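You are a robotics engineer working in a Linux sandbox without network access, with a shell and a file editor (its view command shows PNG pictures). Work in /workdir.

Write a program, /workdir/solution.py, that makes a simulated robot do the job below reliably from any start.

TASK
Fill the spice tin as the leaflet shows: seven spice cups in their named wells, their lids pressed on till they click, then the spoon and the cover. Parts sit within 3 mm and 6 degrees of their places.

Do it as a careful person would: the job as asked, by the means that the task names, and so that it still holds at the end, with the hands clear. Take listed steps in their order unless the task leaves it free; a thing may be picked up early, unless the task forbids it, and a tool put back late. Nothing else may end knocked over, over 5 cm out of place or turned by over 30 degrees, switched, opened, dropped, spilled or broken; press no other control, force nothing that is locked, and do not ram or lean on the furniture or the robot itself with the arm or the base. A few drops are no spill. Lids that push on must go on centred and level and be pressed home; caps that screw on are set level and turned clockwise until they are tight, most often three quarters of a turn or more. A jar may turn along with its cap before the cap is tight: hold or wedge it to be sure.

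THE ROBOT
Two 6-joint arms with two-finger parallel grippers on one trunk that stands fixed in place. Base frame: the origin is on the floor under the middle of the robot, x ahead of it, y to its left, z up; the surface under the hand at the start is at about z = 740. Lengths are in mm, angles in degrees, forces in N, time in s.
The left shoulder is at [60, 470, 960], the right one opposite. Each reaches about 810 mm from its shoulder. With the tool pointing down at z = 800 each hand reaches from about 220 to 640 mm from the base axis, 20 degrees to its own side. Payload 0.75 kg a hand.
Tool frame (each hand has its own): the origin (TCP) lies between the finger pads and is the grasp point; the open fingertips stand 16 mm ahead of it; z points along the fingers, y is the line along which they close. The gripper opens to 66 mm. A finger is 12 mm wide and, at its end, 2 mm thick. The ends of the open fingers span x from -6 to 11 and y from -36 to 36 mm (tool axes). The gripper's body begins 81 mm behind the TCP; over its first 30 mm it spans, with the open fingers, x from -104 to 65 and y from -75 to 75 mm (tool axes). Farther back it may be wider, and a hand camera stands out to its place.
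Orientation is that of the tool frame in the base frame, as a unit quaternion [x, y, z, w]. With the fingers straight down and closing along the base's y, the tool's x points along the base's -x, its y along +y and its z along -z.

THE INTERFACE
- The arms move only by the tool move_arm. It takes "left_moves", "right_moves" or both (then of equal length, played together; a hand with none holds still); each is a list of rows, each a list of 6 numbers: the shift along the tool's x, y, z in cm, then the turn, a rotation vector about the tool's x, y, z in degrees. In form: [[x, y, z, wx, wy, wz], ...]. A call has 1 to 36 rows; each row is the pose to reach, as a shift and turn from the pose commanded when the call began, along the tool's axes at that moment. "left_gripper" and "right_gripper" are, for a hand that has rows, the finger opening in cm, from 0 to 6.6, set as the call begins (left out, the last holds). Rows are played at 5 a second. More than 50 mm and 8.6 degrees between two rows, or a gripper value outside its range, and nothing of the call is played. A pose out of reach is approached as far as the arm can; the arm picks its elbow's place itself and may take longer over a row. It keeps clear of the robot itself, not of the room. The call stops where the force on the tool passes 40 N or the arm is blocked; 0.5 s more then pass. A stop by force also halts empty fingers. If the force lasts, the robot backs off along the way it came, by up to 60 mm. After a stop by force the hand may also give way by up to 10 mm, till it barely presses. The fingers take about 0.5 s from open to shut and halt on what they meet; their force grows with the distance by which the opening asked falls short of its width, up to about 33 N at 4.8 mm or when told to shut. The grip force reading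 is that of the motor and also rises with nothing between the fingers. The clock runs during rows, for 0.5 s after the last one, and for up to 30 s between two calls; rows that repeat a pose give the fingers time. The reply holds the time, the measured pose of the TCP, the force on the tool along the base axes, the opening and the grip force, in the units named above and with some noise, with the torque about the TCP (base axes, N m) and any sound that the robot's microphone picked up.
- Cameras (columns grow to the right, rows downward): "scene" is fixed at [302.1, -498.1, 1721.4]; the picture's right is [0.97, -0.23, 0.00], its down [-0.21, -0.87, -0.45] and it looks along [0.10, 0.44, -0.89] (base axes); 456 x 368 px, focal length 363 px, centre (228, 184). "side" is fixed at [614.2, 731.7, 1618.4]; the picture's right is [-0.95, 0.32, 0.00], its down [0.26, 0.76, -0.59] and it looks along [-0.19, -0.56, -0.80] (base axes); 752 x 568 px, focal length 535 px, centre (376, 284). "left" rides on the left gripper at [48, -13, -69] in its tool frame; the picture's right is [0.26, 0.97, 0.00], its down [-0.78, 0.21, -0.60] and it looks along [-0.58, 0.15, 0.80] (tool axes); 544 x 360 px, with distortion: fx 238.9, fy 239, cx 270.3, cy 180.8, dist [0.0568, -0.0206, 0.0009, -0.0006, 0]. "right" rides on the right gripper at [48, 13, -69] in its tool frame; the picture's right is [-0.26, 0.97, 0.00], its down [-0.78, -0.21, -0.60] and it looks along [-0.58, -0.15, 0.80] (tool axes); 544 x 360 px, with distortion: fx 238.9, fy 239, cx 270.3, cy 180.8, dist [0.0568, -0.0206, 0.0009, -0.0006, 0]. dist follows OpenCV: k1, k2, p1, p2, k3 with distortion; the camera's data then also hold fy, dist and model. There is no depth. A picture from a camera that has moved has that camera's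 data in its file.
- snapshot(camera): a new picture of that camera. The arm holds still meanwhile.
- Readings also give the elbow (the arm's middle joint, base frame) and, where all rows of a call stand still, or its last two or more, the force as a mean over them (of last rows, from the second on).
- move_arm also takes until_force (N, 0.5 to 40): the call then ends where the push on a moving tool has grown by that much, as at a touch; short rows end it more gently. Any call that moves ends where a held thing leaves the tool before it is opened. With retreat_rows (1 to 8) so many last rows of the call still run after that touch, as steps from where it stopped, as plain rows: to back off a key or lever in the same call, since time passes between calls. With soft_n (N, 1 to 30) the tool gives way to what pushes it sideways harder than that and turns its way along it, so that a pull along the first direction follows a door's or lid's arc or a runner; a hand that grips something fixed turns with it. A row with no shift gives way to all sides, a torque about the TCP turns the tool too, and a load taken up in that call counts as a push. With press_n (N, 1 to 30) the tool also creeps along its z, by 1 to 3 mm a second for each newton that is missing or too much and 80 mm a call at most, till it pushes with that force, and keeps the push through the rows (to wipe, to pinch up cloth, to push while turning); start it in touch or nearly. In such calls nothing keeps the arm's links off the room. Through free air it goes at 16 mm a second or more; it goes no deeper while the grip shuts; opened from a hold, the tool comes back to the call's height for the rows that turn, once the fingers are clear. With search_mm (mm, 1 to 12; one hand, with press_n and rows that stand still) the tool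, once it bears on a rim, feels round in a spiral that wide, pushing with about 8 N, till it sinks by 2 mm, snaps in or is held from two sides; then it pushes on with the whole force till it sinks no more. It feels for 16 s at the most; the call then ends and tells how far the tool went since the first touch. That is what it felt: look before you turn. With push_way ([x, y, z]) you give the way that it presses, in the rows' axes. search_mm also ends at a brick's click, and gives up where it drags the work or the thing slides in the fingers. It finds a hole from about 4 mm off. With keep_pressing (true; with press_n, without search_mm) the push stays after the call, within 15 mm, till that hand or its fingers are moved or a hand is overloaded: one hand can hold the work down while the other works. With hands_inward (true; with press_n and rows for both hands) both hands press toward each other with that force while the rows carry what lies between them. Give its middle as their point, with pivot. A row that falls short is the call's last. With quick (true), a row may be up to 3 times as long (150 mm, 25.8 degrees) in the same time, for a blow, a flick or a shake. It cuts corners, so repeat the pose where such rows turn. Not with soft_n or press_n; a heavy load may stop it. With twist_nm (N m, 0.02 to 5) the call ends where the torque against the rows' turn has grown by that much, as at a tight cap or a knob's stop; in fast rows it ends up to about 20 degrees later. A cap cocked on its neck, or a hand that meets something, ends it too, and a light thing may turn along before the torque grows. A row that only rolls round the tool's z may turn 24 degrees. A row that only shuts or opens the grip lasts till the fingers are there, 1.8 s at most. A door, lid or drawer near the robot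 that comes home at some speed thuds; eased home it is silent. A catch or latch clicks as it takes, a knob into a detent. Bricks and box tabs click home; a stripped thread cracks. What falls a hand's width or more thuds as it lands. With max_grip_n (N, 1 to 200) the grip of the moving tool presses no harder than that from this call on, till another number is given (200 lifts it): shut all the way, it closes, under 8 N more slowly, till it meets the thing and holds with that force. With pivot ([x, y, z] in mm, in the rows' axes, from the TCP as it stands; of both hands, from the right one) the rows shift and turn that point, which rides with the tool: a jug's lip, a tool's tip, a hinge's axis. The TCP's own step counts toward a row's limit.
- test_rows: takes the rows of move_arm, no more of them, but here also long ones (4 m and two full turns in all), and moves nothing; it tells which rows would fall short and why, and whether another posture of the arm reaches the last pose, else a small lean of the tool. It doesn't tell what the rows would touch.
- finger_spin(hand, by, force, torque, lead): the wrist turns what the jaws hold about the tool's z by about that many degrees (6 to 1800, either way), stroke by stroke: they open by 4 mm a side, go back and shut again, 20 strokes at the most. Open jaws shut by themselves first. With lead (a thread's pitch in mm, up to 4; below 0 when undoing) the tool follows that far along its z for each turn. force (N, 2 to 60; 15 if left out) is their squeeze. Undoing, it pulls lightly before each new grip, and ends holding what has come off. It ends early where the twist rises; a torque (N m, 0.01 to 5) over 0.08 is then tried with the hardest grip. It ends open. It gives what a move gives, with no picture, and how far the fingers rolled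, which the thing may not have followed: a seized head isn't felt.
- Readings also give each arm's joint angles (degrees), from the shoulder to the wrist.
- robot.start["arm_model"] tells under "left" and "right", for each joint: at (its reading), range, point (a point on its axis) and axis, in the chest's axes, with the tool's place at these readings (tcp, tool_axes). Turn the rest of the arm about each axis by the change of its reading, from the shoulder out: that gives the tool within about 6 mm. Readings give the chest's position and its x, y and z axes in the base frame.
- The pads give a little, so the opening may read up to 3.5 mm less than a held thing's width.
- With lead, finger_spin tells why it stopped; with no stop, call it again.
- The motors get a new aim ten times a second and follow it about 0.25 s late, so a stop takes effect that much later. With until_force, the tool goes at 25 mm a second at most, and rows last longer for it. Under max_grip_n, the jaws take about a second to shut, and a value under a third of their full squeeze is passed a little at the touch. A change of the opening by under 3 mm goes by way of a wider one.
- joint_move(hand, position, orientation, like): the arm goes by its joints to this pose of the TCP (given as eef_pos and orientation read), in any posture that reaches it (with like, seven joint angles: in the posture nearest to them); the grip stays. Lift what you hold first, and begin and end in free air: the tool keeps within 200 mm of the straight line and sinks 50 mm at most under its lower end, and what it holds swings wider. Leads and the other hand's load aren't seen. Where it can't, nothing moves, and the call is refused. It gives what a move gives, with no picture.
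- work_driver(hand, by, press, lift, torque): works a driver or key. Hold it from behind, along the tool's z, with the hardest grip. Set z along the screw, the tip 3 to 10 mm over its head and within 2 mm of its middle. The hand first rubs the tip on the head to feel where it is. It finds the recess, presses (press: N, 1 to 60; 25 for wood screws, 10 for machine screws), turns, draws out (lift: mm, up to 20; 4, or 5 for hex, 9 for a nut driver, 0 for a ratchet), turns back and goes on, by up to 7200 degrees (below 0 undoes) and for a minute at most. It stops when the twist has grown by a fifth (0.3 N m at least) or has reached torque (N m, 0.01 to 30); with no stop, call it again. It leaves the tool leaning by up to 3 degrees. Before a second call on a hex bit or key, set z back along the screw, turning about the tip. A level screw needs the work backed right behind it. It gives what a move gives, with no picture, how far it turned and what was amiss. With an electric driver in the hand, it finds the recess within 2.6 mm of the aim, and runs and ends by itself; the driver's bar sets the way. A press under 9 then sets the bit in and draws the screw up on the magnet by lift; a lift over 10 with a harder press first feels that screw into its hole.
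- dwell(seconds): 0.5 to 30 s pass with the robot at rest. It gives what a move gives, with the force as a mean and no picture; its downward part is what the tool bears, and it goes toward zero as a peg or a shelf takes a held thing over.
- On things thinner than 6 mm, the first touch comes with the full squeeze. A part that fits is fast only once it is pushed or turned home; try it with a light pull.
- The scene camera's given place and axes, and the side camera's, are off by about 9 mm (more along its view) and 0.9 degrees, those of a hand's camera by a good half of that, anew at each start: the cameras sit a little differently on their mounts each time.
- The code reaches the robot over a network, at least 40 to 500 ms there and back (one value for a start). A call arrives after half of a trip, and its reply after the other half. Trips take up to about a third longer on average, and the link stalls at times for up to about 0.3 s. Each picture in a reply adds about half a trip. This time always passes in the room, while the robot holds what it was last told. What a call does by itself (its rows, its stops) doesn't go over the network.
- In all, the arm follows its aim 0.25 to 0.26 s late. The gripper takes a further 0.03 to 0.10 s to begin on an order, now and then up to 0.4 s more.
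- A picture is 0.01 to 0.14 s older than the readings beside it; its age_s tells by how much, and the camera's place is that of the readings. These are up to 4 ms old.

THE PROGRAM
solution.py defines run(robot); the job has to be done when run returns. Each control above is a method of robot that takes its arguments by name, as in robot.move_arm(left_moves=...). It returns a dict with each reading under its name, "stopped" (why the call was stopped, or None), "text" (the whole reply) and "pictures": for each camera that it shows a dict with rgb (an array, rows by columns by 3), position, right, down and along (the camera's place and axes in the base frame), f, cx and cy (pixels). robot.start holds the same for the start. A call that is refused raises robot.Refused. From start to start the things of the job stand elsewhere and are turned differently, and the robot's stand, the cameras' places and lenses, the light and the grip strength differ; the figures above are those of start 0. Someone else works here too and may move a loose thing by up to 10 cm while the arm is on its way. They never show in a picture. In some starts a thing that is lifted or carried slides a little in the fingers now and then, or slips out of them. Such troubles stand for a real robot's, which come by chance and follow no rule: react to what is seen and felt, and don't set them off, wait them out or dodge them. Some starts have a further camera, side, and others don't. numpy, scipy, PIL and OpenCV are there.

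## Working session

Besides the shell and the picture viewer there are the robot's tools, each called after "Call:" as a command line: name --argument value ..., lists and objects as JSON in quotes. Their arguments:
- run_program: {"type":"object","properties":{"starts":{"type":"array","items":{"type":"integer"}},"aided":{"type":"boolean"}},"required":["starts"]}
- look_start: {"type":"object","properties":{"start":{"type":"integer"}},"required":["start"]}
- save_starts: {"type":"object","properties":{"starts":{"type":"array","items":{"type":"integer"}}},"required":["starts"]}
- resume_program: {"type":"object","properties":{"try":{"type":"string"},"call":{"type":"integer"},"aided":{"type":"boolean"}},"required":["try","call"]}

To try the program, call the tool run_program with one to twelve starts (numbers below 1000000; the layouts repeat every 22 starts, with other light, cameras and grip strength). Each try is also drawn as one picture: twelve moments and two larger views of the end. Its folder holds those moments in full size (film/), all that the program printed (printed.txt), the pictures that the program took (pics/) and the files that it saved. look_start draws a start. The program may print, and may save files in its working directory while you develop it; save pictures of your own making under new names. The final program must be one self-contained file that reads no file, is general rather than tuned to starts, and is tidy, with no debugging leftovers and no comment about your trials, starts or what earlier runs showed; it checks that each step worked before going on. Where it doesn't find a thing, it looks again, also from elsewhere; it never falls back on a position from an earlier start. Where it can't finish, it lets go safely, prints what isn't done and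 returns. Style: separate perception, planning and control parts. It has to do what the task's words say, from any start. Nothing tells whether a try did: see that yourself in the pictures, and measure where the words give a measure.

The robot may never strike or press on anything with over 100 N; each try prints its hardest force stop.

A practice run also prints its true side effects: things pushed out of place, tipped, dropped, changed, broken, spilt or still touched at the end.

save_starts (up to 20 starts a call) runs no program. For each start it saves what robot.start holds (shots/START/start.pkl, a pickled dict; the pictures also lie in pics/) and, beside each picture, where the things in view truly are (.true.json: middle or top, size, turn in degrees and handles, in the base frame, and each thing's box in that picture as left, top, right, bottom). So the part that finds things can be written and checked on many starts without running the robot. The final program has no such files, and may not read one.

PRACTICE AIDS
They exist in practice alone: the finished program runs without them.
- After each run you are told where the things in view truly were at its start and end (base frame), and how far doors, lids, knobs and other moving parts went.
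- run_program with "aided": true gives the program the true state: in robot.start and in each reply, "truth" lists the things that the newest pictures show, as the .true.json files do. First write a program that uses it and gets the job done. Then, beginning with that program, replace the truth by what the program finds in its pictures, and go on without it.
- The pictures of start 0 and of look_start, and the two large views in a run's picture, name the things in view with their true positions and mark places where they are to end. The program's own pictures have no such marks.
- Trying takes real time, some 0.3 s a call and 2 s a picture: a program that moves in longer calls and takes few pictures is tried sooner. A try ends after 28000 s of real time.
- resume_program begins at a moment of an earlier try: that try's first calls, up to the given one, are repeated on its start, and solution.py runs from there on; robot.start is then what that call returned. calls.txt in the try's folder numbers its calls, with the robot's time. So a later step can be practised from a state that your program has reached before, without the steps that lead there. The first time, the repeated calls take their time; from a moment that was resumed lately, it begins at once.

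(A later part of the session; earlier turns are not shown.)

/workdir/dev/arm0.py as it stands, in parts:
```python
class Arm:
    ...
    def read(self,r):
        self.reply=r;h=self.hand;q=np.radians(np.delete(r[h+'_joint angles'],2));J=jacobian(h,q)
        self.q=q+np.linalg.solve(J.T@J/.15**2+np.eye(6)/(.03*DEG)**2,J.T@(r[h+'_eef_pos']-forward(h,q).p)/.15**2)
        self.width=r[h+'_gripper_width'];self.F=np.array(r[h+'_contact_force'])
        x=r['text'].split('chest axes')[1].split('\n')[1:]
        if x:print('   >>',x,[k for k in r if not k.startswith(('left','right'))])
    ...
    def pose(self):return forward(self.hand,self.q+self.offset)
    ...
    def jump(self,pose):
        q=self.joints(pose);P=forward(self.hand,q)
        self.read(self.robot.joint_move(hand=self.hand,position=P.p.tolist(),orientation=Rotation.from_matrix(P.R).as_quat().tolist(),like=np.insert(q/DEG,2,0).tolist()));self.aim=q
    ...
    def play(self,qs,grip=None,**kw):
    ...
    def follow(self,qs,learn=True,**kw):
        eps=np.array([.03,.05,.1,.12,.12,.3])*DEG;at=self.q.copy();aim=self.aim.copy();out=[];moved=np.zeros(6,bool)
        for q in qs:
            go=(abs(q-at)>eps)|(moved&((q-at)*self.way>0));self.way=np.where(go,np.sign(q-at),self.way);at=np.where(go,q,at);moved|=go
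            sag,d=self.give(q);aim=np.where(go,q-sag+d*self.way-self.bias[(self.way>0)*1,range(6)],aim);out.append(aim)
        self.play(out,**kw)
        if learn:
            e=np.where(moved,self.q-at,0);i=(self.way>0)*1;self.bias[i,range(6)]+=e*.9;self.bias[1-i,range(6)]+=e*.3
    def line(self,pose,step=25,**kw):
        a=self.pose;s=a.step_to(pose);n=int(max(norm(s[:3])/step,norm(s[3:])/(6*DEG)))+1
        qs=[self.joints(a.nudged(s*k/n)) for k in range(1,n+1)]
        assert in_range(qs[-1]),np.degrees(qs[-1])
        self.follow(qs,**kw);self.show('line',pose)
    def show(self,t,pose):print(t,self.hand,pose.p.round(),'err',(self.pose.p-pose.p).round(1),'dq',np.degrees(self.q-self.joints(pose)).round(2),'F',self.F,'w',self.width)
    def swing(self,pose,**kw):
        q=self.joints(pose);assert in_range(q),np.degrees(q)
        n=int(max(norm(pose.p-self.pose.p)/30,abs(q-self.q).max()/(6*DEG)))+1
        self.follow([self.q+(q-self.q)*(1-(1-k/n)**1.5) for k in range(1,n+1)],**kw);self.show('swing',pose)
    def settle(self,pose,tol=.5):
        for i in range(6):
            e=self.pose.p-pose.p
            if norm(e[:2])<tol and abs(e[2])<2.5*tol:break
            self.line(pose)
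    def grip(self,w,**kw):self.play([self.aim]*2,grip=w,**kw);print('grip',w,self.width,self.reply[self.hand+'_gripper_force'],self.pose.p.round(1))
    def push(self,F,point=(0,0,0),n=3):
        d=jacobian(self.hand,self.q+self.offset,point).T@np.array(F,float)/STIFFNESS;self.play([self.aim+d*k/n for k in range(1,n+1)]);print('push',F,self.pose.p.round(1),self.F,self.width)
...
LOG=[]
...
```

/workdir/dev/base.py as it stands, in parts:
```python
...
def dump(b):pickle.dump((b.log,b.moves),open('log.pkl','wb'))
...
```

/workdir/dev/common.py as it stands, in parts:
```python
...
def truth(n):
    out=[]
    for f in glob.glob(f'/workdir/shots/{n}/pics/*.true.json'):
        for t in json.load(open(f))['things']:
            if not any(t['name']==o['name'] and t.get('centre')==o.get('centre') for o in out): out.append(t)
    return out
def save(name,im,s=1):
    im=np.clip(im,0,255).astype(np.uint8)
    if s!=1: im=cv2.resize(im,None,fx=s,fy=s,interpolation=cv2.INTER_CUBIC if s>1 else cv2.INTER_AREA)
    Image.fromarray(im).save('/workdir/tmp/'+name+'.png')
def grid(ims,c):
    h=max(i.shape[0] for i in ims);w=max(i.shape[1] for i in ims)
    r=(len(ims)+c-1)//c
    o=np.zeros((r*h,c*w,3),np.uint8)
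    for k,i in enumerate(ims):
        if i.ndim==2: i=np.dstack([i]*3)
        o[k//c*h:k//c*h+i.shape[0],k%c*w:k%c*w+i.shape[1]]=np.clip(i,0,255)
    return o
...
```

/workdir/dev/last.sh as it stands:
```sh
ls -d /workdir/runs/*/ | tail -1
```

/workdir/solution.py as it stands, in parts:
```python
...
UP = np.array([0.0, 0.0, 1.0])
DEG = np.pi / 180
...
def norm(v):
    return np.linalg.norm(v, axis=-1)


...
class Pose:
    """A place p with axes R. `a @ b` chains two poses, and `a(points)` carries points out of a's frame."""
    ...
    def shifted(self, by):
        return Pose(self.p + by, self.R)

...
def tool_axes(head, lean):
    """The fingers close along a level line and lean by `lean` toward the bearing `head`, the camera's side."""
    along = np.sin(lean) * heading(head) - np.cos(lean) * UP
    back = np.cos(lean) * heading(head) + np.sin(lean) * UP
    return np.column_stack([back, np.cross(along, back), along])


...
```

```bash
cd /workdir && cat dev/base.py dev/fit0.py dev/fit1.py dev/rz.py dev/kin.py
```

```text
import numpy as np, pickle, os, time
from scipy.spatial.transform import Rotation as Rot
SH={'left':np.array([60,470,960.]),'right':np.array([60,-470,960.])}
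def toolR(head,tilt):
    """tool x points (horizontally) along head; fingers lean toward head by tilt"""
    h=np.radians(head);t=np.radians(tilt)
    d=np.array([np.cos(h),np.sin(h),0]);u=np.array([0,0,1.])
    z=np.sin(t)*d-np.cos(t)*u;x=np.cos(t)*d+np.sin(t)*u
    return np.column_stack([x,np.cross(z,x),z])
class Bot:
    def __init__(s,robot):
        s.r=robot;s.last=robot.start;s.log=[];s.cmd={h:s.pose(h) for h in SH}
    def pose(s,h): return np.array(s.last[h+'_eef_pos']),Rot.from_quat(s.last[h+'_orientation']).as_matrix()
    def rows(s,h,p,R,step=40,dstep=8,hold=1):
        p0,R0=s.cmd[h];d=R0.T@(np.array(p)-p0);w=Rot.from_matrix(R0.T@R).as_rotvec(degrees=True)
        n=int(max(1,np.ceil(np.linalg.norm(d)/step),np.ceil(np.linalg.norm(w)/dstep)))
        return [[*map(float,d/10*min(k,n)/n),*map(float,w*min(k,n)/n)] for k in range(1,n+1+hold)]
    def go(s,h,p,R=None,grip=None,step=40,hold=1,**kw):
        if R is None: R=s.cmd[h][1]
        a={h+'_moves':s.rows(h,p,R,step,hold=hold)}
        if grip is not None:a[h+'_gripper']=grip/10
        t=time.time();s.last=s.r.move_arm(**a,**kw);s.cmd[h]=(np.array(p,float),R)
        q,Q=s.pose(h);L=s.last
        print('go',h,np.round(p,1),'err',np.round(q-p,1),np.round(Rot.from_matrix(Q@R.T).as_rotvec(degrees=True),1),'F',L[h+'_contact_force'],'w',L[h+'_gripper_width'],L[h+'_gripper_force'],'q',L[h+'_joint angles'],L['stopped'],list(L.get('pictures',[])),'t',L['time'],round(time.time()-t,1))
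        return L
    def snap(s,c,tag=''):
        t=time.time();r=s.r.snapshot(camera=c);r['tag']=tag;r['cam']=c;s.log.append(r)
        pickle.dump(s.log,open('log.pkl','wb'));return r
L1=305.84;OFF=np.radians(11.22);L2=300.;L3=199.75
SG={'left':-1,'right':1}
def Rx(a):c,s=np.cos(a),np.sin(a);return np.array([[1,0,0],[0,c,-s],[0,s,c]])
def Ry(a):c,s=np.cos(a),np.sin(a);return np.array([[c,0,s],[0,1,0],[-s,0,c]])
def Rz(a):c,s=np.cos(a),np.sin(a);return np.array([[c,-s,0],[s,c,0],[0,0,1]])
def fk(h,q):
    g=SG[h];R=Rz(g*q[0]);p=SH[h]+R@Ry(q[1]+OFF)[:,2]*L1
    R=R@Ry(q[1]+q[2]);p=p+R[:,2]*L2
    R=R@Rz(g*q[3])@Ry(q[4])@Rz(g*q[5]);return p+R[:,2]*L3,R
def ik(h,p,R):
    g=SG[h];w=p-R[:,2]*L3-SH[h];a=np.arctan2(w[1],w[0]);r=np.hypot(*w[:2]);d=np.linalg.norm(w)
    c=(d*d-L1*L1-L2*L2)/(2*L1*L2)
    if abs(c)>1:return None
    e=np.arccos(c);s=np.arctan2(r,w[2])-np.arctan2(L2*np.sin(e),L1+L2*c)
    M=(Rz(a)@Ry(s+e)).T@R
    return np.array([g*a,s-OFF,e+OFF,g*np.arctan2(M[1,2],M[0,2]),np.arccos(M[2,2]),g*np.arctan2(M[2,1],-M[2,0])])
LIM=np.radians([[-175,175],[-104,70],[20,178],[-172,172],[-105,124],[-173,173]])
def ok(h,p,R):
    q=ik(h,np.array(p,float),R);return q is not None and (q>LIM[:,0]).all() and (q<LIM[:,1]).all()
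def jgo(b,h,p,R,grip=None,hold=1,**kw):
    p=np.array(p,float)
    if not ok(h,p,R):print('unreachable',h,p,ik(h,p,R));return False
    q0=ik(h,*b.cmd[h]);q1=ik(h,p,R);n=1
    while True:
        P=[fk(h,q0+(q1-q0)*k/n) for k in range(n+1)]
        if all(np.linalg.norm(a[0]-c[0])<40 and Rot.from_matrix(a[1].T@c[1]).magnitude()<.14 for a,c in zip(P,P[1:])):break
        n+=1
    P=P[1:]+[P[-1]]*hold
    while P:
        C,P=P[:18],P[18:];p0,R0=b.cmd[h]
        a={h+'_moves':[[*map(float,R0.T@(x-p0)/10),*map(float,Rot.from_matrix(R0.T@X).as_rotvec(degrees=True))] for x,X in C]}
        if grip is not None:a[h+'_gripper']=grip/10
        L=b.last=b.r.move_arm(**a,**kw);b.cmd[h]=C[-1]
        b.moves.append(dict(h=h,q0=ik(h,p0,R0),q1=ik(h,*C[-1]),r=L))
    q,Q=b.pose(h)
    print('jgo',h,np.round(p),'err',np.round(q-p,1),'dq',np.round(np.delete(L[h+'_joint angles'],2)-np.degrees(q1),1),'F',L[h+'_contact_force'],'w',L[h+'_gripper_width'],L['stopped'] or '')
    return True
def snap(b,c,tag=''):
    r=b.r.snapshot(camera=c);b.log.append(dict(cam=c,tag=tag,pic=r['pictures'][c],read=b.last,truth=r.get('truth')));return r
def dump(b):pickle.dump((b.log,b.moves),open('log.pkl','wb'))
Bot.moves=[]
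def az(h,p):return np.degrees(np.arctan2(p[1]-SH[h][1],p[0]-SH[h][0]))
from common import *;from base import *
from scipy.optimize import least_squares
from scipy.ndimage import map_coordinates,gaussian_filter1d
np.set_printoptions(precision=2,suppress=True,linewidth=200)
NAMES=['garam','turmeric','chilli','cardamom','mustard','coriander','mace']
COL=np.array([[120,65,50],[225,185,45],[195,45,45],[75,150,60],[58,55,58],[195,175,125],[235,125,55]],float)
WOOD=np.array([215,160,100.])
DW=np.zeros((7,3))
def wells(s=68): return DW+np.array([[0,0,0]]+[[s*np.cos(k*np.pi/3),s*np.sin(k*np.pi/3),0] for k in range(6)])
def cam(p): return np.array(p['position']),Rot.from_matrix(np.column_stack([p['right'],p['down'],p['along']])).as_matrix()
def withpose(p,c,R): return dict(p,position=c,right=R[:,0],down=R[:,1],along=R[:,2])
def samp(im,uv):
    s=uv.shape[:-1];u=uv.reshape(s[0],-1,2).astype(np.float32)
    return cv2.remap(im,u[...,0],u[...,1],cv2.INTER_LINEAR,borderMode=cv2.BORDER_REPLICATE).reshape(*s,*im.shape[2:])
def fmask(L,h):
    a=np.array([l['pic']['rgb'] for l in L if l['cam']==h and l['tag']!='fing']).astype(float)
    s=np.percentile(a.max(3)-a.min(3),85,axis=0);v=np.percentile(a.max(3),90,axis=0)
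    m=((s<22)&(v<125)).astype(np.uint8);m=cv2.dilate(cv2.morphologyEx(m,cv2.MORPH_OPEN,np.ones((3,3))),np.ones((7,7)));m[:3]=m[-3:]=1;m[:,:3]=m[:,-3:]=1;return m.astype(np.float32)
def feat(c):
    l=np.log(c+12);return np.stack([l[...,0]-l[...,1],l[...,1]-l[...,2],.35*l.mean(-1)],-1)
def fit(p,mask,T,yaw,s=68,rl=23.5):
    c,R=cam(p);Q=Rz(yaw);c=Q.T@(c-T);R=Q.T@R;im=p['rgb'].astype(np.float32);F=feat(cv2.GaussianBlur(im,(0,0),1.)).astype(np.float32)
    th=np.arange(48)*np.pi/24;U=np.column_stack([np.cos(th),np.sin(th),0*th]);W=wells(s)+[0,0,2]
    P=W[:,None]+U[::4]*19;best=[]
    uv=proj(withpose(p,c,R),P)
    g=np.stack(np.meshgrid(np.arange(-40,41,2),np.arange(-40,41,2)),-1).reshape(-1,1,1,2)
    d=np.minimum(np.linalg.norm(samp(F,uv+g)-feat(COL)[:,None],axis=-1),.45);m=samp(mask,uv+g);d=d*(1-m)+.3*m
    k=g[d.mean((1,2)).argmin()].ravel();R=R@Rot.from_rotvec([k[1]/260,-k[0]/260,0]).as_matrix()
    for w in (8,6,4,3,2.5):
        pp=withpose(p,c,R);P=W[:,None]+U*rl;uv=proj(pp,P);t=proj(pp,P+np.cross([0,0,.1],U))-uv;t/=np.linalg.norm(t,axis=-1,keepdims=True)
        n=np.stack([-t[...,1],t[...,0]],-1);n*=np.sign((n*(proj(pp,P+U*.1)-uv)).sum(-1,keepdims=True))
        o=np.arange(-w-2,w+2.01,.25);S=uv[:,:,None]+n[:,:,None]*o[:,None];C=samp(im,S);ok=samp(mask,S).max(-1)<.1
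        ray=c-P;top=P+ray*(14/ray[...,2:]);ok&=np.linalg.norm((top-W[:,None])[...,:2],axis=-1)<26
        iu=proj(pp,W[:,None]+U*20);I=samp(im,iu);im_=samp(mask,iu)
        ref=np.array([np.median(I[k][im_[k]<.1],0) if (im_[k]<.1).any() else COL[k] for k in range(7)])
        D=np.linalg.norm(feat(C)-feat(ref)[:,None,None],axis=-1)
        G=np.linalg.norm(gaussian_filter1d(C,2,axis=2,order=1),axis=-1)
        Sc=np.minimum(G,G*.2+3)*np.exp(-(np.roll(D,7,-1)/.2)**2)*(np.roll(D,-4,-1)>np.roll(D,4,-1))*(G>=np.roll(G,1,-1))*(G>=np.roll(G,-1,-1))*(abs(o)<=w)
        j=Sc.argmax(-1);ok&=Sc.max(-1)>.7;tg=(uv+n*o[j][...,None])[ok];N=n[ok];PP=P[ok]
        f=lambda x:((proj(withpose(p,c+x[:3],R@Rot.from_rotvec(x[3:]/200).as_matrix()),PP)-tg)*N).sum(-1)
        r=least_squares(f,np.zeros(6),loss='cauchy',f_scale=w/8);c=c+r.x[:3];R=R@Rot.from_rotvec(r.x[3:]/200).as_matrix()
    fit.obs=(np.nonzero(ok)[0],np.broadcast_to(U,P.shape)[ok],tg,N)
    return c,R,ok.sum(),np.median(abs(r.fun)),np.median(r.fun)
if __name__=='__main__':
  out=[]
  for n in (3,7):
    L,M=pickle.load(open(f'../runs/004_start{n}/log.pkl','rb'));t=[t for t in truth(n) if t['name']=='spice tin'][0];T=np.array([*t['centre'][:2],740]);yaw=np.radians(t['yaw'])
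    for h in SH:
        m=fmask(L,h)
        for l in L:
            if l['tag']=='tin' and l['cam']==h:
                c,R,k,e,b=fit(l['pic'],m,T,yaw);c0,R0=cam(l['pic']);cw=Rz(yaw)@c+T;Rw=Rz(yaw)@R
                if n==3:print(h,k,round(e,2),round(b,2),cw-c0,Rot.from_matrix(Rw@R0.T).as_rotvec(degrees=True),l['read'][h+'_joint angles'])
                out.append(dict(l,n=n,c=c,R=R,e=e,k=k,mask=m,T=T,yaw=yaw))
  pickle.dump(out,open('../tmp/fit0.pkl','wb'))
from rz import *
def ring(n,ph=0.):
    th=(np.arange(n)+ph)*2*np.pi/n;return np.column_stack([np.cos(th),np.sin(th),0*th])
GEO=dict(lab=[25.5,2],flo=[27.5,2],w1=[27.5,14.],w2=[29.,15.5],ri=[109.,25.5],ro=[111.5,25.5],si=[5.,34],so=[8.,37],sy=[91.,0])
def model(G):
    P=[];U=[];K=[];A=[]
    for key,ax,n in [('lab',wells(),40),('flo',wells(),40),('w1',wells(),40),('w2',wells(),40),('ri',[[0,0,0]],150),('ro',[[0,0,0]],150),('si',[[0,-G['sy'][0],0]],16),('so',[[0,-G['sy'][0],0]],16)]:
        for a in ax:
            u=ring(n,.3);P.append(a+u*G[key][0]+[0,0,G[key][1]]);U.append(u);K+=[key]*n;A+=[a]*n
    return np.vstack(P),np.vstack(U),np.array(K),np.array(A)
def cands(pp,im,mask,P,U,w):
    uv=proj(pp,P);t=proj(pp,P+np.cross([0,0,.1],U))-uv;t/=np.linalg.norm(t,axis=-1,keepdims=True);n=np.stack([-t[...,1],t[...,0]],-1)
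    o=np.arange(-w-1.5,w+1.51,.5);S=uv[:,None]+n[:,None]*o[:,None]
    C=sum(samp(im,S+t[:,None]*k) for k in (-1,0,1))/3;ok=samp(mask,S).max(-1)<.1
    G=np.linalg.norm(gaussian_filter1d(C,1.1,axis=1,order=1),axis=-1)*2
    a,b,c=G[:,:-2],G[:,1:-1],G[:,2:];pk=(b>a)&(b>=c)&(b>4)&ok[:,None]
    off=o[1:-1]+.25*(a-c)/np.minimum(a-2*b+c,-1e-6)
    return uv,n,np.where(pk,off,99),b
def refine(p,mask,c,R,G,sched=(1.2,.8,.5,.4,.4)):
    im=p['rgb'].astype(np.float32);P,U,K,A=model(G)
    ray=c-P;top=P+ray*((G['w1'][1]-P[:,2:])/ray[:,2:]);vis=~np.isin(K,['lab','flo'])|(np.linalg.norm((top-A)[:,:2],axis=1)<G['w1'][0]-1.)
    P,U,K=P[vis],U[vis],K[vis]
    for s in sched:
        uv,n,off,st=cands(withpose(p,c,R),im,mask,P,U,3)
        j=(off**2/(2*(2*s)**2)-np.log(st+1e-3)).argmin(1);i=np.arange(len(j));d=off[i,j];w=np.minimum(st[i,j]/15,1)*(abs(d)<9);tg=uv+n*d[:,None]
        f=lambda x:((proj(withpose(p,c+x[:3],R@Rot.from_rotvec(x[3:]/200).as_matrix()),P)-tg)*n).sum(-1)
        r0=f(np.zeros(6));J=np.array([(f(e*.01)-r0)/.01 for e in np.eye(6)]).T;x=np.zeros(6)
        for _ in range(6):
            r=r0+J@x;W=w/(1+(r/s)**2)**2;x=-np.linalg.solve(J.T@(J*W[:,None]),J.T@(W*r0))
        c=c+x[:3];R=R@Rot.from_rotvec(x[3:]/200).as_matrix()
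    return c,R,(np.nonzero(vis)[0],tg,n,w,r,K)
from fit0 import *
def grads(p,s=.6):
    im=cv2.GaussianBlur(p['rgb'].astype(np.float32),(0,0),s)
    return np.dstack([cv2.Sobel(im,-1,1,0),cv2.Sobel(im,-1,0,1)])/8
def rzmap(O,axes,rs,zs,n=36):
    th=np.arange(n)*2*np.pi/n+.01;U=np.column_stack([np.cos(th),np.sin(th),0*th]);A=np.zeros((len(zs),len(rs)));Wt=A+1e-9
    for o in O:
        pp=withpose(o['pic'],o['c'],o['R']);G=grads(pp);Gx=G[...,:3].copy();Gy=G[...,3:].copy()
        for a in axes:
            P=np.array(a,float)+rs[None,:,None,None]*U+zs[:,None,None,None]*np.array([0,0,1.]);uv=proj(pp,P)
            t=np.roll(uv,1,2)-np.roll(uv,-1,2);t/=np.linalg.norm(t,axis=-1,keepdims=True)
            g=np.linalg.norm(-samp(Gx,uv)*t[...,1:]+samp(Gy,uv)*t[...,:1],axis=-1);m=1-samp(o['mask'],uv)
            A+=(np.sqrt(g)*m).sum(-1);Wt+=m.sum(-1)
    return A/Wt
def show(A,rs,zs,k=5):
    from scipy.ndimage import maximum_filter
    pk=np.argwhere((A==maximum_filter(A,5)));pk=sorted(pk,key=lambda p:-A[tuple(p)])[:7]
    print([(round(float(rs[j]),2),round(float(zs[i]),2),round(float(A[i,j]),2)) for i,j in pk])
    im=cv2.applyColorMap(((A-A.min())/np.ptp(A)*255).astype(np.uint8)[::-1],cv2.COLORMAP_TURBO)[...,::-1];im=cv2.resize(im,None,fx=k,fy=k,interpolation=0)
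    for j,r in enumerate(rs):
        if abs(r/2-round(r/2))<.01:cv2.putText(im,'%d'%round(r),(j*k,12),0,.4,(255,255,255));im[15:22,j*k+k//2]=255
    for j,r in enumerate(zs[::-1]):
        if abs(r/2-round(r/2))<.01:cv2.putText(im,'%d-'%round(r),(0,j*k+6),0,.4,(255,255,255))
    return im
from fit1 import *
O,G=pickle.load(open('../tmp/fit1.pkl','rb'))
MOUNT={}
for h in SH:
    a=[];b=[]
    for o in O:
        if o['cam']==h:
            c,R=cam(o['pic']);Q=Rot.from_quat(o['read'][h+'_orientation']).as_matrix();a.append(Q.T@(c-o['read'][h+'_eef_pos']));b.append(Q.T@R)
    MOUNT[h]=np.median(a,0),Rot.from_matrix(b).mean().as_matrix()
    if __name__=='__main__':print(MOUNT[h][0],np.std(a,0),Rot.from_matrix(b).mean().as_rotvec(degrees=True).round(3).tolist(),Rot.from_matrix(b).as_rotvec(degrees=True).std(0))
for o in O:
    h=o['cam'];c,R=cam(o['pic']);Q=R@MOUNT[h][1].T;o['q']=ik(h,c-Q@MOUNT[h][0],Q)
def lever(h,q):
    p,R=fk(h,q);g=SG[h];e=SH[h]+Rz(g*q[0])@Ry(q[1]+OFF)[:,2]*L1;w=p-R[:,2]*L3;d=Rz(g*q[0])[:,0];m=w+R[:,2]*110
    Rf=Rz(g*q[0])@Ry(q[1]+q[2]);t=np.cross(R[:,2],[0,0,-1])
    return np.array([0,((e-SH[h])*.8+(w-SH[h])*.5+(m-SH[h])*.7)@d/1000,((w-e)*.5+(m-e)*.7)@d/400,t@Rf[:,2]*g,t@(Rf@Rz(g*q[3]))[:,1],0])
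if __name__=='__main__':
 for mode in (0,1,2):
  for n in (3,7):
    for h in SH:
        S=[o for o in O if o['n']==n and o['cam']==h]
        def f(x):
            out=[]
            for o in S:
                p,Q=fk(h,o['q']+np.radians(x[:6]+x[12:18]*lever(h,o['q'])));c=p+Q@(MOUNT[h][0]+x[6:9]);R=Q@Rot.from_rotvec(x[9:12],degrees=True).as_matrix()@MOUNT[h][1]
                Y=Rz(o['yaw']+np.radians(x[21]));cw=Y@o['c']*(1+x[22]/100)+o['T']+[0,0,2]+x[18:21];Rw=Y@o['R']
                out.append(np.r_[cw+Rw[:,2]*150-c-R[:,2]*150,3*Rot.from_matrix(Rw@R.T).as_rotvec(degrees=True)])
            return np.r_[np.ravel(out),x/np.r_[[3]*6,[8]*3,[1]*3,[2 if mode else 1e-3]*6,[.5 if mode<2 else 30]*3,.5,1]*.5]
        r=least_squares(f,np.zeros(23),loss='soft_l1');e=r.fun[:-23].reshape(-1,6);print(n,h,'rms',e.std(0),'dq',r.x[:6],'mount',r.x[6:12],'sag',r.x[13:17],'tin',r.x[18:])
        if mode==1 and n==7 and h=='left':
            for o,k in zip(S,e):print(k,o['read'][h+'_contact_force'],o['read'][h+'_wrist_torque'],np.degrees(o['q']).round())
```

View /workdir/start0/pics/000_side.png

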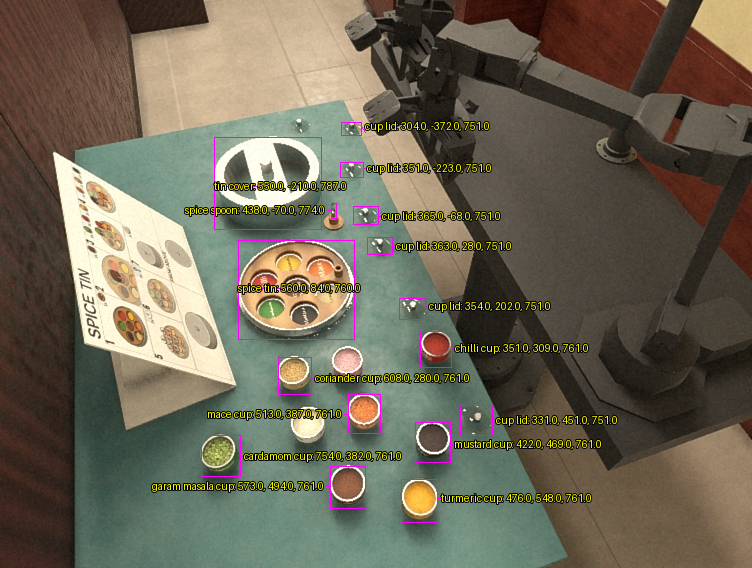

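```bash
cd /workdir/dev && python -c "
from common import *
L=pickle.load(open('../runs/007_start7/log.pkl','rb'))
print([(i,l['tag'],l['cam']) for i,l in enumerate(L)])
save('a',grid([l['pic']['rgb'] for l in L if l['cam']=='left'][:9],3),0.9)
print(L[0]['read']['text'])
print({k:v for k,v in L[0]['pic'].items() if k!='rgb'})
for t in truth(7):print(t)
" | cut -c1-420
```

```text
[(0, 'cup', 'left'), (1, '', 'left'), (2, '', 'left'), (3, '', 'left'), (4, '', 'left'), (5, '', 'left'), (6, '', 'left'), (7, '', 'left'), (8, '', 'left'), (9, '', 'left'), (10, '', 'left'), (11, '', 'left'), (12, '', 'left'), (13, '', 'left'), (14, '', 'left'), (15, '', 'left'), (16, '', 'left'), (17, '', 'left'), (18, '', 'left')]
time: 8.2
left_eef_pos: [273.7, 342.5, 811.5]
left_orientation: [0.985, -0.134, 0.106, 0.008]
left_contact_force: [0.4, -1.0, 3.1]
left_wrist_torque: [0.06, 0.1, 0.03]
left_gripper_width: 65.9
left_gripper_force: 0.0
left_joint angles: [34.5, -1.7, 0.0, 149.8, -12.9, 21.0, -149.3]
left_elbow: [102.0, 440.9, 1261.8]
right_eef_pos: [327.0, -473.8, 1033.0]
right_orientation: [0.945, 0.29, 0.146, -0.027]
right_contact_force: [3.5, -1.0, 1.7]
right_wrist_torque: [-0.04, 0.05, 0.12]
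right_gripper_width: 65.9
right_gripper_force: 0.1
right_joint angles: [-8.1, -26.7, 0.0, 122.6, 10.4, 70.3, 135.4]
right_elbow: [-21.1, -457.9, 1255.2]
left joints allow a turn about the tool's z of: [20.0, -320.0]
chest position: [0.1, 0.2, 960.1]
chest axes: [[1.0, 0.0, 0.0], [0.0, 1.0, 0.0], [0.0, 0.0, 1.0]]
{'position': array([307.3, 345. , 889.4]), 'right': array([-0.015 , -0.999 ,  0.0422]), 'down': array([-0.9088,  0.0313,  0.4161]), 'along': array([-0.417 , -0.0321, -0.9084]), 'f': 238.9, 'cx': 270.3, 'cy': 180.8, 'fy': 239.0, 'dist': array([ 0.0568, -0.0206,  0.0009, -0.0006,  0.    ]), 'model': 'radial', 'age_s': 0.023}
{'name': 'spice tin', 'centre': [438.0, 40.0, 760.0], 'size': [232.0, 232.0, 40.0], 'yaw': -90.0, 'tilt': 0, 'foot_top_z': [740.0, 780.0], 'box': [314, 273, 411, 347]}
{'name': 'garam masala cup', 'centre': [271.0, 349.0, 761.0], 'size': [53.0, 53.0, 42.0], 'yaw': 134.0, 'tilt': 0, 'foot_top_z': [740.0, 782.0], 'box': [304, 407, 330, 439]}
{'name': 'turmeric cup', 'centre': [608.0, 425.0, 761.0], 'size': [53.0, 53.0, 42.0], 'yaw': 95.0, 'tilt': 0, 'foot_top_z': [740.0, 782.0], 'box': [175, 343, 202, 372]}
{'name': 'chilli cup', 'centre': [234.0, 200.0, 761.0], 'size': [53.0, 53.0, 42.0], 'yaw': -130.0, 'tilt': 0, 'foot_top_z': [740.0, 782.0], 'box': [366, 376, 391, 406]}
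{'name': 'cardamom cup', 'centre': [418.0, 367.0, 761.0], 'size': [53.0, 53.0, 42.0], 'yaw': -107.0, 'tilt': 0, 'foot_top_z': [740.0, 782.0], 'box': [251, 374, 277, 405]}
{'name': 'mustard cup', 'centre': [679.0, 322.0, 761.0], 'size': [53.0, 53.0, 42.0], 'yaw': 26.0, 'tilt': 0, 'foot_top_z': [740.0, 782.0], 'box': [193, 303, 218, 331]}
{'name': 'coriander cup', 'centre': [546.0, 222.0, 761.0], 'size': [53.0, 53.0, 42.0], 'yaw': -130.0, 'tilt': 0, 'foot_top_z': [740.0, 782.0], 'box': [263, 309, 287, 337]}
{'name': 'mace cup', 'centre': [471.0, 475.0, 761.0], 'size': [53.0, 53.0, 42.0], 'yaw': -128.0, 'tilt': 0, 'foot_top_z': [740.0, 782.0], 'box': [195, 389, 223, 421]}
{'name': 'spice spoon', 'centre': [360.0, -118.0, 774.0], 'size': [22.0, 9.0, 56.0], 'yaw': -85.0, 'tilt': 0, 'foot_top_z': [746.0, 802.0], 'box': [428, 275, 434, 288]}
{'name': 'tin cover', 'centre': [450.0, -260.0, 787.0], 'size': [232.0, 232.0, 94.0], 'yaw': -90.0, 'tilt': 0, 'foot_top_z': [740.0, 834.0], 'box': [395, 199, 486, 279]}
{'name': 'cup lid', 'centre': [324.0, 226.0, 751.0], 'size': [54.0, 54.0, 23.0], 'yaw': 170.0, 'tilt': 0, 'foot_top_z': [740.0, 763.0]}
{'name': 'cup lid', 'centre': [241.0, 61.0, 751.0], 'size': [54.0, 54.0, 23.0], 'yaw': -77.0, 'tilt': 0, 'foot_top_z': [740.0, 763.0], 'box': [406, 349, 428, 367]}
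{'name': 'cup lid', 'centre': [242.0, -58.0, 751.0], 'size': [54.0, 54.0, 23.0], 'yaw': 41.0, 'tilt': 0, 'foot_top_z': [740.0, 763.0], 'box': [440, 320, 461, 337]}
{'name': 'cup lid', 'centre': [260.0, -140.0, 751.0], 'size': [54.0, 54.0, 23.0], 'yaw': -90.0, 'tilt': 0, 'foot_top_z': [740.0, 763.0], 'box': [456, 298, 478, 315]}
{'name': 'cup lid', 'centre': [276.0, -276.0, 751.0], 'size': [54.0, 54.0, 23.0], 'yaw': -92.0, 'tilt': 0, 'foot_top_z': [740.0, 763.0], 'box': [485, 267, 506, 283]}
{'name': 'cup lid', 'centre': [476.0, -460.0, 751.0], 'size': [54.0, 54.0, 23.0], 'yaw': -119.0, 'tilt': 0, 'foot_top_z': [740.0, 763.0], 'box': [468, 200, 487, 213]}
```

View /workdir/tmp/a.png

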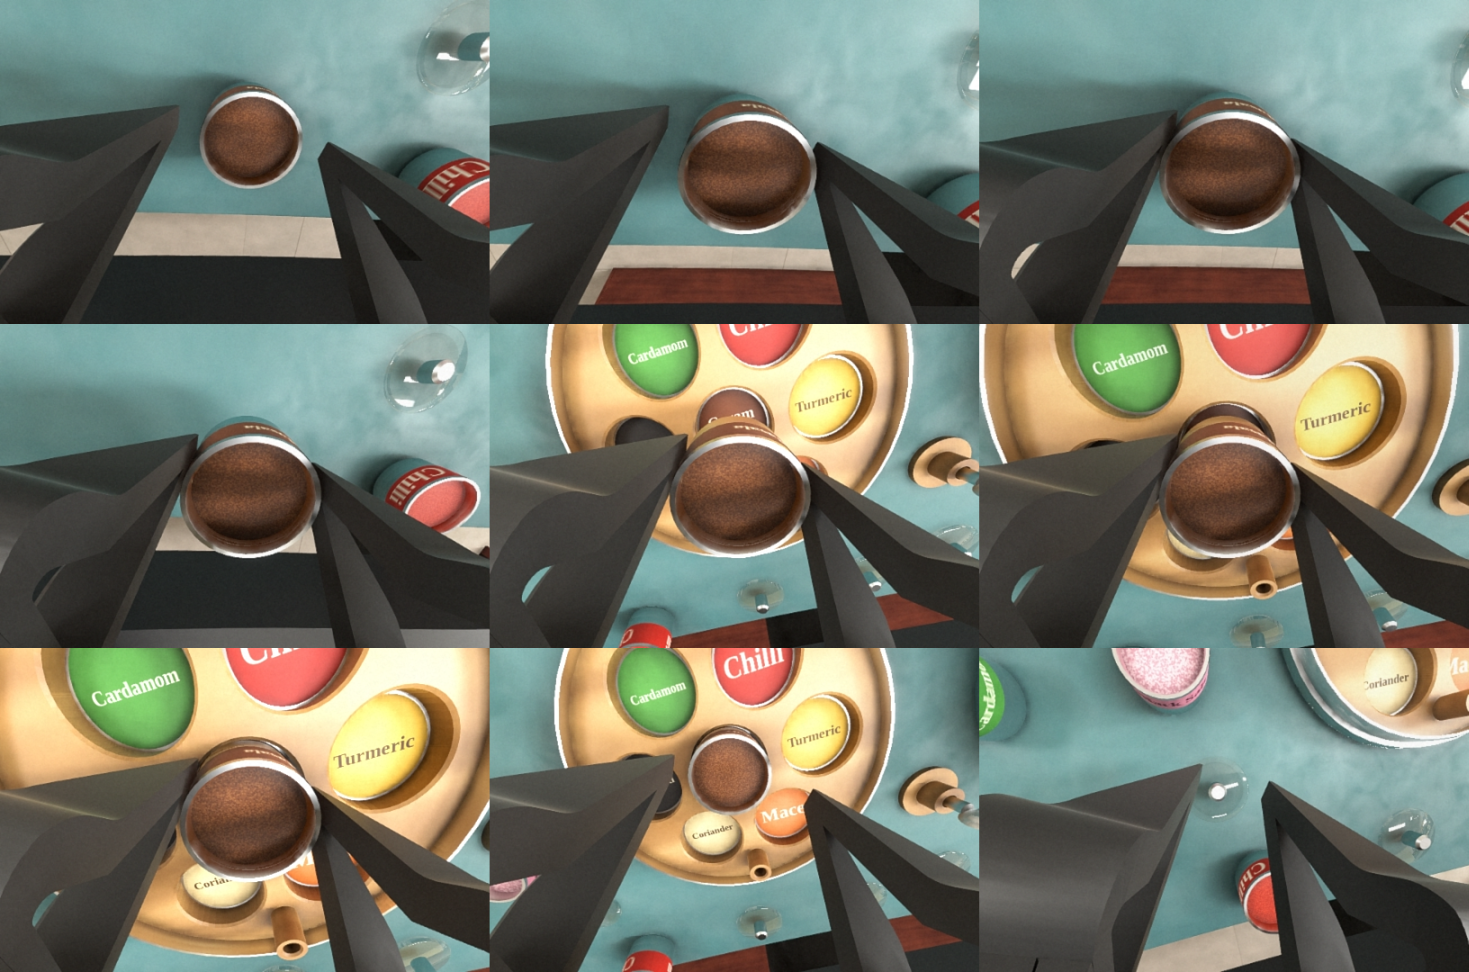

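```bash
cd /workdir && sed -i 's/+=e\*.9;self.bias\[1-i,range(6)\]+=e\*.3/+=e*.4;self.bias[1-i,range(6)]+=e*.15/' dev/arm0.py && sed -i "s/    def show(self,t,pose):print(/    def show(self,t,pose):V and print(/" dev/arm0.py && cat > dev/x.py <<'E'
V=False
np.set_printoptions(precision=2,suppress=True,linewidth=200)
def near(a,name,p=None):
    r=a.robot.snapshot(camera=a.hand);LOG.append(dict(cam=a.hand,tag=name,pic=r['pictures'][a.hand],read=a.reply,truth=r.get('truth'),pose=(a.pose.p,a.pose.R)));pickle.dump(LOG,open('log.pkl','wb'))
    p=a.pose.p if p is None else p
    t=min([t for t in r['truth'] if t['name']==name],key=lambda t:norm((np.array(t['centre'])-p)[:2]))
    print('   ',name,t['centre'],'tilt',t['tilt'],t['foot_top_z'],'tcp',a.pose.p.round(1));return np.array(t['centre']),t
def run(robot):
    L=Arm(robot,'left',[-1.44,0.17,-0.18,2.6,1.84,1.63]);Rr=Arm(robot,'right',[-0.73,-0.21,0.17,2.64,-0.61,2.19])
    Rr.jump(Pose([330,-470,1040],tool_axes(30*DEG,20*DEG)));L.jump(Pose([380,250,900],tool_axes(-15*DEG,10*DEG)))
    a0=L.aim.copy()
    for k in range(4):L.read(robot.dwell(seconds=.5));print('dwell',(L.q-a0)/DEG)
    for k in range(5):L.play([a0]);print('zero',(L.q-a0)/DEG)
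    for k in range(5):L.play([a0]*5);print('zero5',(L.q-a0)/DEG)
    R=tool_axes(-25*DEG,5*DEG);l=np.array([324,226,740.])
    L.swing(Pose(l+UP*80,R),grip=30);L.line(Pose(l+UP*45,R));L.settle(Pose(l+UP*45,R),1);near(L,'cup lid')
    for z in (30,26,22,18,14,10):
        L.line(Pose(l+UP*z,R),learn=False);print(z,L.pose.p.round(1),L.F)
        if L.pose.p[2]-740-z>5:break
    z=L.pose.p[2]-740+2;L.line(Pose(l+UP*z,R),learn=False);near(L,'cup lid')
    L.grip(0,max_grip_n=25);near(L,'cup lid')
    L.line(Pose(l+UP*100,R));c,t=near(L,'cup lid');dz=L.pose.p[2]-t['foot_top_z'][0]
    cup=np.array([418,367,782.]);R=tool_axes(0*DEG,5*DEG);P=Pose(cup+UP*(dz+10),R)
    L.swing(P.shifted(UP*20));L.line(P)
    for i in range(2):
        c,t=near(L,'cup lid');P=Pose(np.r_[(L.pose.p+cup-c)[:2],P.p[2]],R);L.settle(P,.7)
    near(L,'cup lid')
    for d in (8,12,16):L.line(P.shifted(-UP*d),learn=False);print(L.F);near(L,'cup lid')
    for k in range(8):
        L.push([0,0,-4],n=2);near(L,'cup lid')
        if 'click' in L.reply['text']:print(L.reply['text'][-300:],[k for k in L.reply]);break
    L.line(P.shifted(-UP*14),learn=False);L.grip(30);L.line(P.shifted(UP*40));near(L,'cup lid')
E
cat src/00* src/10* dev/arm0.py dev/x.py > solution.py
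```

```text
(no output)
```

Call:
run_program --starts '[7]' --aided true

```text
start 7: the program ran to its end; ended at 55 s after 64 calls; force stops 0; side effects: none; picture: runs/009_start7/film.png
truly, at the start (base frame, mm): spice tin middle [438.0, 40.0, 760.0], turned -90.0 degrees; garam masala cup middle [271.0, 349.0, 761.0], turned 134.0 degrees; turmeric cup middle [608.0, 425.0, 761.0], turned 95.0 degrees; chilli cup middle [234.0, 200.0, 761.0], turned -130.0 degrees; cardamom cup middle [418.0, 367.0, 761.0], turned -107.0 degrees; mustard cup middle [679.0, 322.0, 761.0], turned 26.0 degrees; coriander cup middle [546.0, 222.0, 761.0], turned -130.0 degrees; mace cup middle [471.0, 475.0, 761.0], turned -128.0 degrees; spice spoon middle [360.0, -118.0, 774.0], turned -85.0 degrees; tin cover middle [450.0, -260.0, 787.0], turned -90.0 degrees; cup lid middle [324.0, 226.0, 751.0], turned 170.0 degrees; cup lid middle [241.0, 61.0, 751.0], turned -77.0 degrees; cup lid middle [242.0, -58.0, 751.0], turned 41.0 degrees; cup lid middle [260.0, -140.0, 751.0], turned -90.0 degrees; cup lid middle [276.0, -276.0, 751.0], turned -92.0 degrees; cup lid middle [476.0, -460.0, 751.0], turned -119.0 degrees
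truly, at the end (base frame, mm): spice tin middle [438.0, 40.0, 760.0], turned -90.0 degrees; garam masala cup middle [271.0, 349.0, 761.0], turned 134.0 degrees; turmeric cup middle [608.0, 425.0, 761.0], turned 95.0 degrees; chilli cup middle [234.0, 200.0, 761.0], turned -130.0 degrees; cardamom cup middle [417.0, 367.0, 761.0], turned -107.0 degrees; mustard cup middle [679.0, 322.0, 761.0], turned 26.0 degrees; coriander cup middle [546.0, 222.0, 761.0], turned -130.0 degrees; mace cup middle [471.0, 475.0, 761.0], turned -128.0 degrees; spice spoon middle [360.0, -118.0, 774.0], turned -85.0 degrees; tin cover middle [450.0, -260.0, 787.0], turned -90.0 degrees; cup lid middle [417.0, 367.0, 789.0], turned -165.0 degrees; cup lid middle [241.0, 61.0, 751.0], turned -77.0 degrees; cup lid middle [242.0, -58.0, 751.0], turned 41.0 degrees; cup lid middle [260.0, -140.0, 751.0], turned -90.0 degrees; cup lid middle [276.0, -276.0, 751.0], turned -92.0 degrees; cup lid middle [476.0, -460.0, 751.0], turned -119.0 degrees
28  1.05  0.51 -0.07 -0.13  0.41]
zero5 [ 0.27  1.05  0.51 -0.07 -0.13  0.41]
zero5 [ 0.27  1.04  0.51 -0.07 -0.13  0.41]
    cup lid [324.0, 226.0, 751.0] tilt 0 [740.0, 763.0] tcp [323.8 225.6 784.8]
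30 [323.7 225.3 770.7] [ 1.9 -0.6  2.4]
26 [323.8 225.  766.9] [-4.6  2.4  3. ]
22 [324.7 224.9 764. ] [-6.5  4.8 10. ]
18 [325.3 224.1 763.6] [-2.3  2.4 20.1]
    cup lid [324.0, 225.0, 751.0] tilt 0 [740.0, 763.0] tcp [323.8 226.1 765.7]
grip 0 12.8 24.4 [322.8 226.5 766.1]
    cup lid [326.0, 227.0, 752.0] tilt 0 [740.0, 763.0] tcp [322.8 226.5 766.1]
    cup lid [328.0, 224.0, 826.0] tilt 1 [814.0, 838.0] tcp [325.5 223.5 839.8]
    cup lid [421.0, 366.0, 804.0] tilt 0 [793.0, 816.0] tcp [417.5 367.6 818.6]
    cup lid [418.0, 368.0, 803.0] tilt 0 [791.0, 815.0] tcp [414.  368.9 817.1]
    cup lid [419.0, 366.0, 805.0] tilt 0 [793.0, 817.0] tcp [414.4 367.6 819. ]
[1.6 0.4 2. ]
    cup lid [418.0, 366.0, 796.0] tilt 0 [784.0, 807.0] tcp [413.6 367.4 809.9]
[-0.7 -1.   4.1]
    cup lid [418.0, 366.0, 792.0] tilt 0 [780.0, 803.0] tcp [413.7 367.5 805.9]
   >> ['heard: snap'] ['stopped', 'text', 'time', 'chest position', 'chest axes', 'heard', 'truth', 'pictures']
[ 0.9 -0.3 11.9]
    cup lid [419.0, 367.0, 789.0] tilt 0 [777.0, 800.0] tcp [414.7 368.3 802.5]
push [0, 0, -4] [414.9 368.4 802.5] [-4.1  0.1 11.9] 12.8
    cup lid [419.0, 367.0, 789.0] tilt 0 [777.0, 800.0] tcp [414.9 368.4 802.5]
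push [0, 0, -4] [414.9 368.5 802.4] [-0.4 -0.5 15. ] 12.8
    cup lid [419.0, 367.0, 789.0] tilt 0 [777.0, 800.0] tcp [414.9 368.5 802.4]
push [0, 0, -4] [414.8 368.3 802.4] [-0.3 -0.2 16.8] 12.8
    cup lid [419.0, 367.0, 789.0] tilt 0 [777.0, 800.0] tcp [414.8 368.3 802.4]
push [0, 0, -4] [414.6 368.2 802.1] [ 0.3 -0.9 17.2] 12.8
    cup lid [419.0, 367.0, 788.0] tilt 0 [777.0, 800.0] tcp [414.6 368.2 802.1]
push [0, 0, -4] [414.3 368.4 801.3] [-0.2 -0.2 21.3] 12.8
    cup lid [418.0, 367.0, 788.0] tilt 0 [777.0, 800.0] tcp [414.3 368.4 801.3]
push [0, 0, -4] [414.  368.5 800.4] [ 1.7 -1.8 21.1] 12.8
    cup lid [418.0, 367.0, 788.0] tilt 0 [777.0, 800.0] tcp [414.  368.5 800.4]
push [0, 0, -4] [413.7 368.7 800.3] [ 7.1 -2.  25.1] 12.8
    cup lid [418.0, 367.0, 788.0] tilt 0 [777.0, 800.0] tcp [413.7 368.7 800.3]
push [0, 0, -4] [413.6 368.8 800.2] [ 4.   0.1 29.6] 12.8
    cup lid [418.0, 367.0, 788.0] tilt 0 [777.0, 800.0] tcp [413.6 368.8 800.2]
grip 30 29.4 0.0 [413.7 367.9 805.5]
    cup lid [417.0, 367.0, 789.0] tilt 0 [777.0, 800.0] tcp [413.1 367.  857. ]
```

```bash
cd /workdir && cat $(sh dev/last.sh)printed.txt | cut -c1-200
```

```text
dwell [ 0.38  1.22  0.27 -0.07 -0.15  0.41]
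dwell [ 0.38  1.22  0.28 -0.07 -0.14  0.41]
dwell [ 0.37  1.21  0.29 -0.07 -0.13  0.41]
dwell [ 0.35  1.23  0.36 -0.08 -0.16  0.41]
zero [ 0.3   1.22  0.36 -0.06 -0.16  0.41]
zero [ 0.3   1.17  0.4  -0.06 -0.15  0.41]
zero [ 0.29  1.17  0.4  -0.06 -0.15  0.41]
zero [ 0.29  1.17  0.4  -0.06 -0.15  0.41]
zero [ 0.28  1.16  0.4  -0.07 -0.14  0.41]
zero5 [ 0.28  1.13  0.46 -0.07 -0.16  0.41]
zero5 [ 0.29  1.1   0.48 -0.07 -0.13  0.41]
zero5 [ 0.28  1.05  0.51 -0.07 -0.13  0.41]
zero5 [ 0.27  1.05  0.51 -0.07 -0.13  0.41]
zero5 [ 0.27  1.04  0.51 -0.07 -0.13  0.41]
    cup lid [324.0, 226.0, 751.0] tilt 0 [740.0, 763.0] tcp [323.8 225.6 784.8]
30 [323.7 225.3 770.7] [ 1.9 -0.6  2.4]
26 [323.8 225.  766.9] [-4.6  2.4  3. ]
22 [324.7 224.9 764. ] [-6.5  4.8 10. ]
18 [325.3 224.1 763.6] [-2.3  2.4 20.1]
    cup lid [324.0, 225.0, 751.0] tilt 0 [740.0, 763.0] tcp [323.8 226.1 765.7]
grip 0 12.8 24.4 [322.8 226.5 766.1]
    cup lid [326.0, 227.0, 752.0] tilt 0 [740.0, 763.0] tcp [322.8 226.5 766.1]
    cup lid [328.0, 224.0, 826.0] tilt 1 [814.0, 838.0] tcp [325.5 223.5 839.8]
    cup lid [421.0, 366.0, 804.0] tilt 0 [793.0, 816.0] tcp [417.5 367.6 818.6]
    cup lid [418.0, 368.0, 803.0] tilt 0 [791.0, 815.0] tcp [414.  368.9 817.1]
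    cup lid [419.0, 366.0, 805.0] tilt 0 [793.0, 817.0] tcp [414.4 367.6 819. ]
[1.6 0.4 2. ]
    cup lid [418.0, 366.0, 796.0] tilt 0 [784.0, 807.0] tcp [413.6 367.4 809.9]
[-0.7 -1.   4.1]
    cup lid [418.0, 366.0, 792.0] tilt 0 [780.0, 803.0] tcp [413.7 367.5 805.9]
   >> ['heard: snap'] ['stopped', 'text', 'time', 'chest position', 'chest axes', 'heard', 'truth', 'pictures']
[ 0.9 -0.3 11.9]
    cup lid [419.0, 367.0, 789.0] tilt 0 [777.0, 800.0] tcp [414.7 368.3 802.5]
push [0, 0, -4] [414.9 368.4 802.5] [-4.1  0.1 11.9] 12.8
    cup lid [419.0, 367.0, 789.0] tilt 0 [777.0, 800.0] tcp [414.9 368.4 802.5]
push [0, 0, -4] [414.9 368.5 802.4] [-0.4 -0.5 15. ] 12.8
    cup lid [419.0, 367.0, 789.0] tilt 0 [777.0, 800.0] tcp [414.9 368.5 802.4]
push [0, 0, -4] [414.8 368.3 802.4] [-0.3 -0.2 16.8] 12.8
    cup lid [419.0, 367.0, 789.0] tilt 0 [777.0, 800.0] tcp [414.8 368.3 802.4]
push [0, 0, -4] [414.6 368.2 802.1] [ 0.3 -0.9 17.2] 12.8
    cup lid [419.0, 367.0, 788.0] tilt 0 [777.0, 800.0] tcp [414.6 368.2 802.1]
push [0, 0, -4] [414.3 368.4 801.3] [-0.2 -0.2 21.3] 12.8
    cup lid [418.0, 367.0, 788.0] tilt 0 [777.0, 800.0] tcp [414.3 368.4 801.3]
push [0, 0, -4] [414.  368.5 800.4] [ 1.7 -1.8 21.1] 12.8
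    cup lid [418.0, 367.0, 788.0] tilt 0 [777.0, 800.0] tcp [414.  368.5 800.4]
push [0, 0, -4] [413.7 368.7 800.3] [ 7.1 -2.  25.1] 12.8
    cup lid [418.0, 367.0, 788.0] tilt 0 [777.0, 800.0] tcp [413.7 368.7 800.3]
push [0, 0, -4] [413.6 368.8 800.2] [ 4.   0.1 29.6] 12.8
    cup lid [418.0, 367.0, 788.0] tilt 0 [777.0, 800.0] tcp [413.6 368.8 800.2]
grip 30 29.4 0.0 [413.7 367.9 805.5]
    cup lid [417.0, 367.0, 789.0] tilt 0 [777.0, 800.0] tcp [413.1 367.  857. ]
```

```bash
cd /workdir
cd dev && python -c "
from common import *
L=pickle.load(open('../runs/009_start7/log.pkl','rb'))
ims=[L[i]['pic']['rgb'][60:240,170:380] for i in (0,1,2,3,6,8,9,-1)]
save('a',grid(ims,4),2)
"
```

```text
(no output)
```

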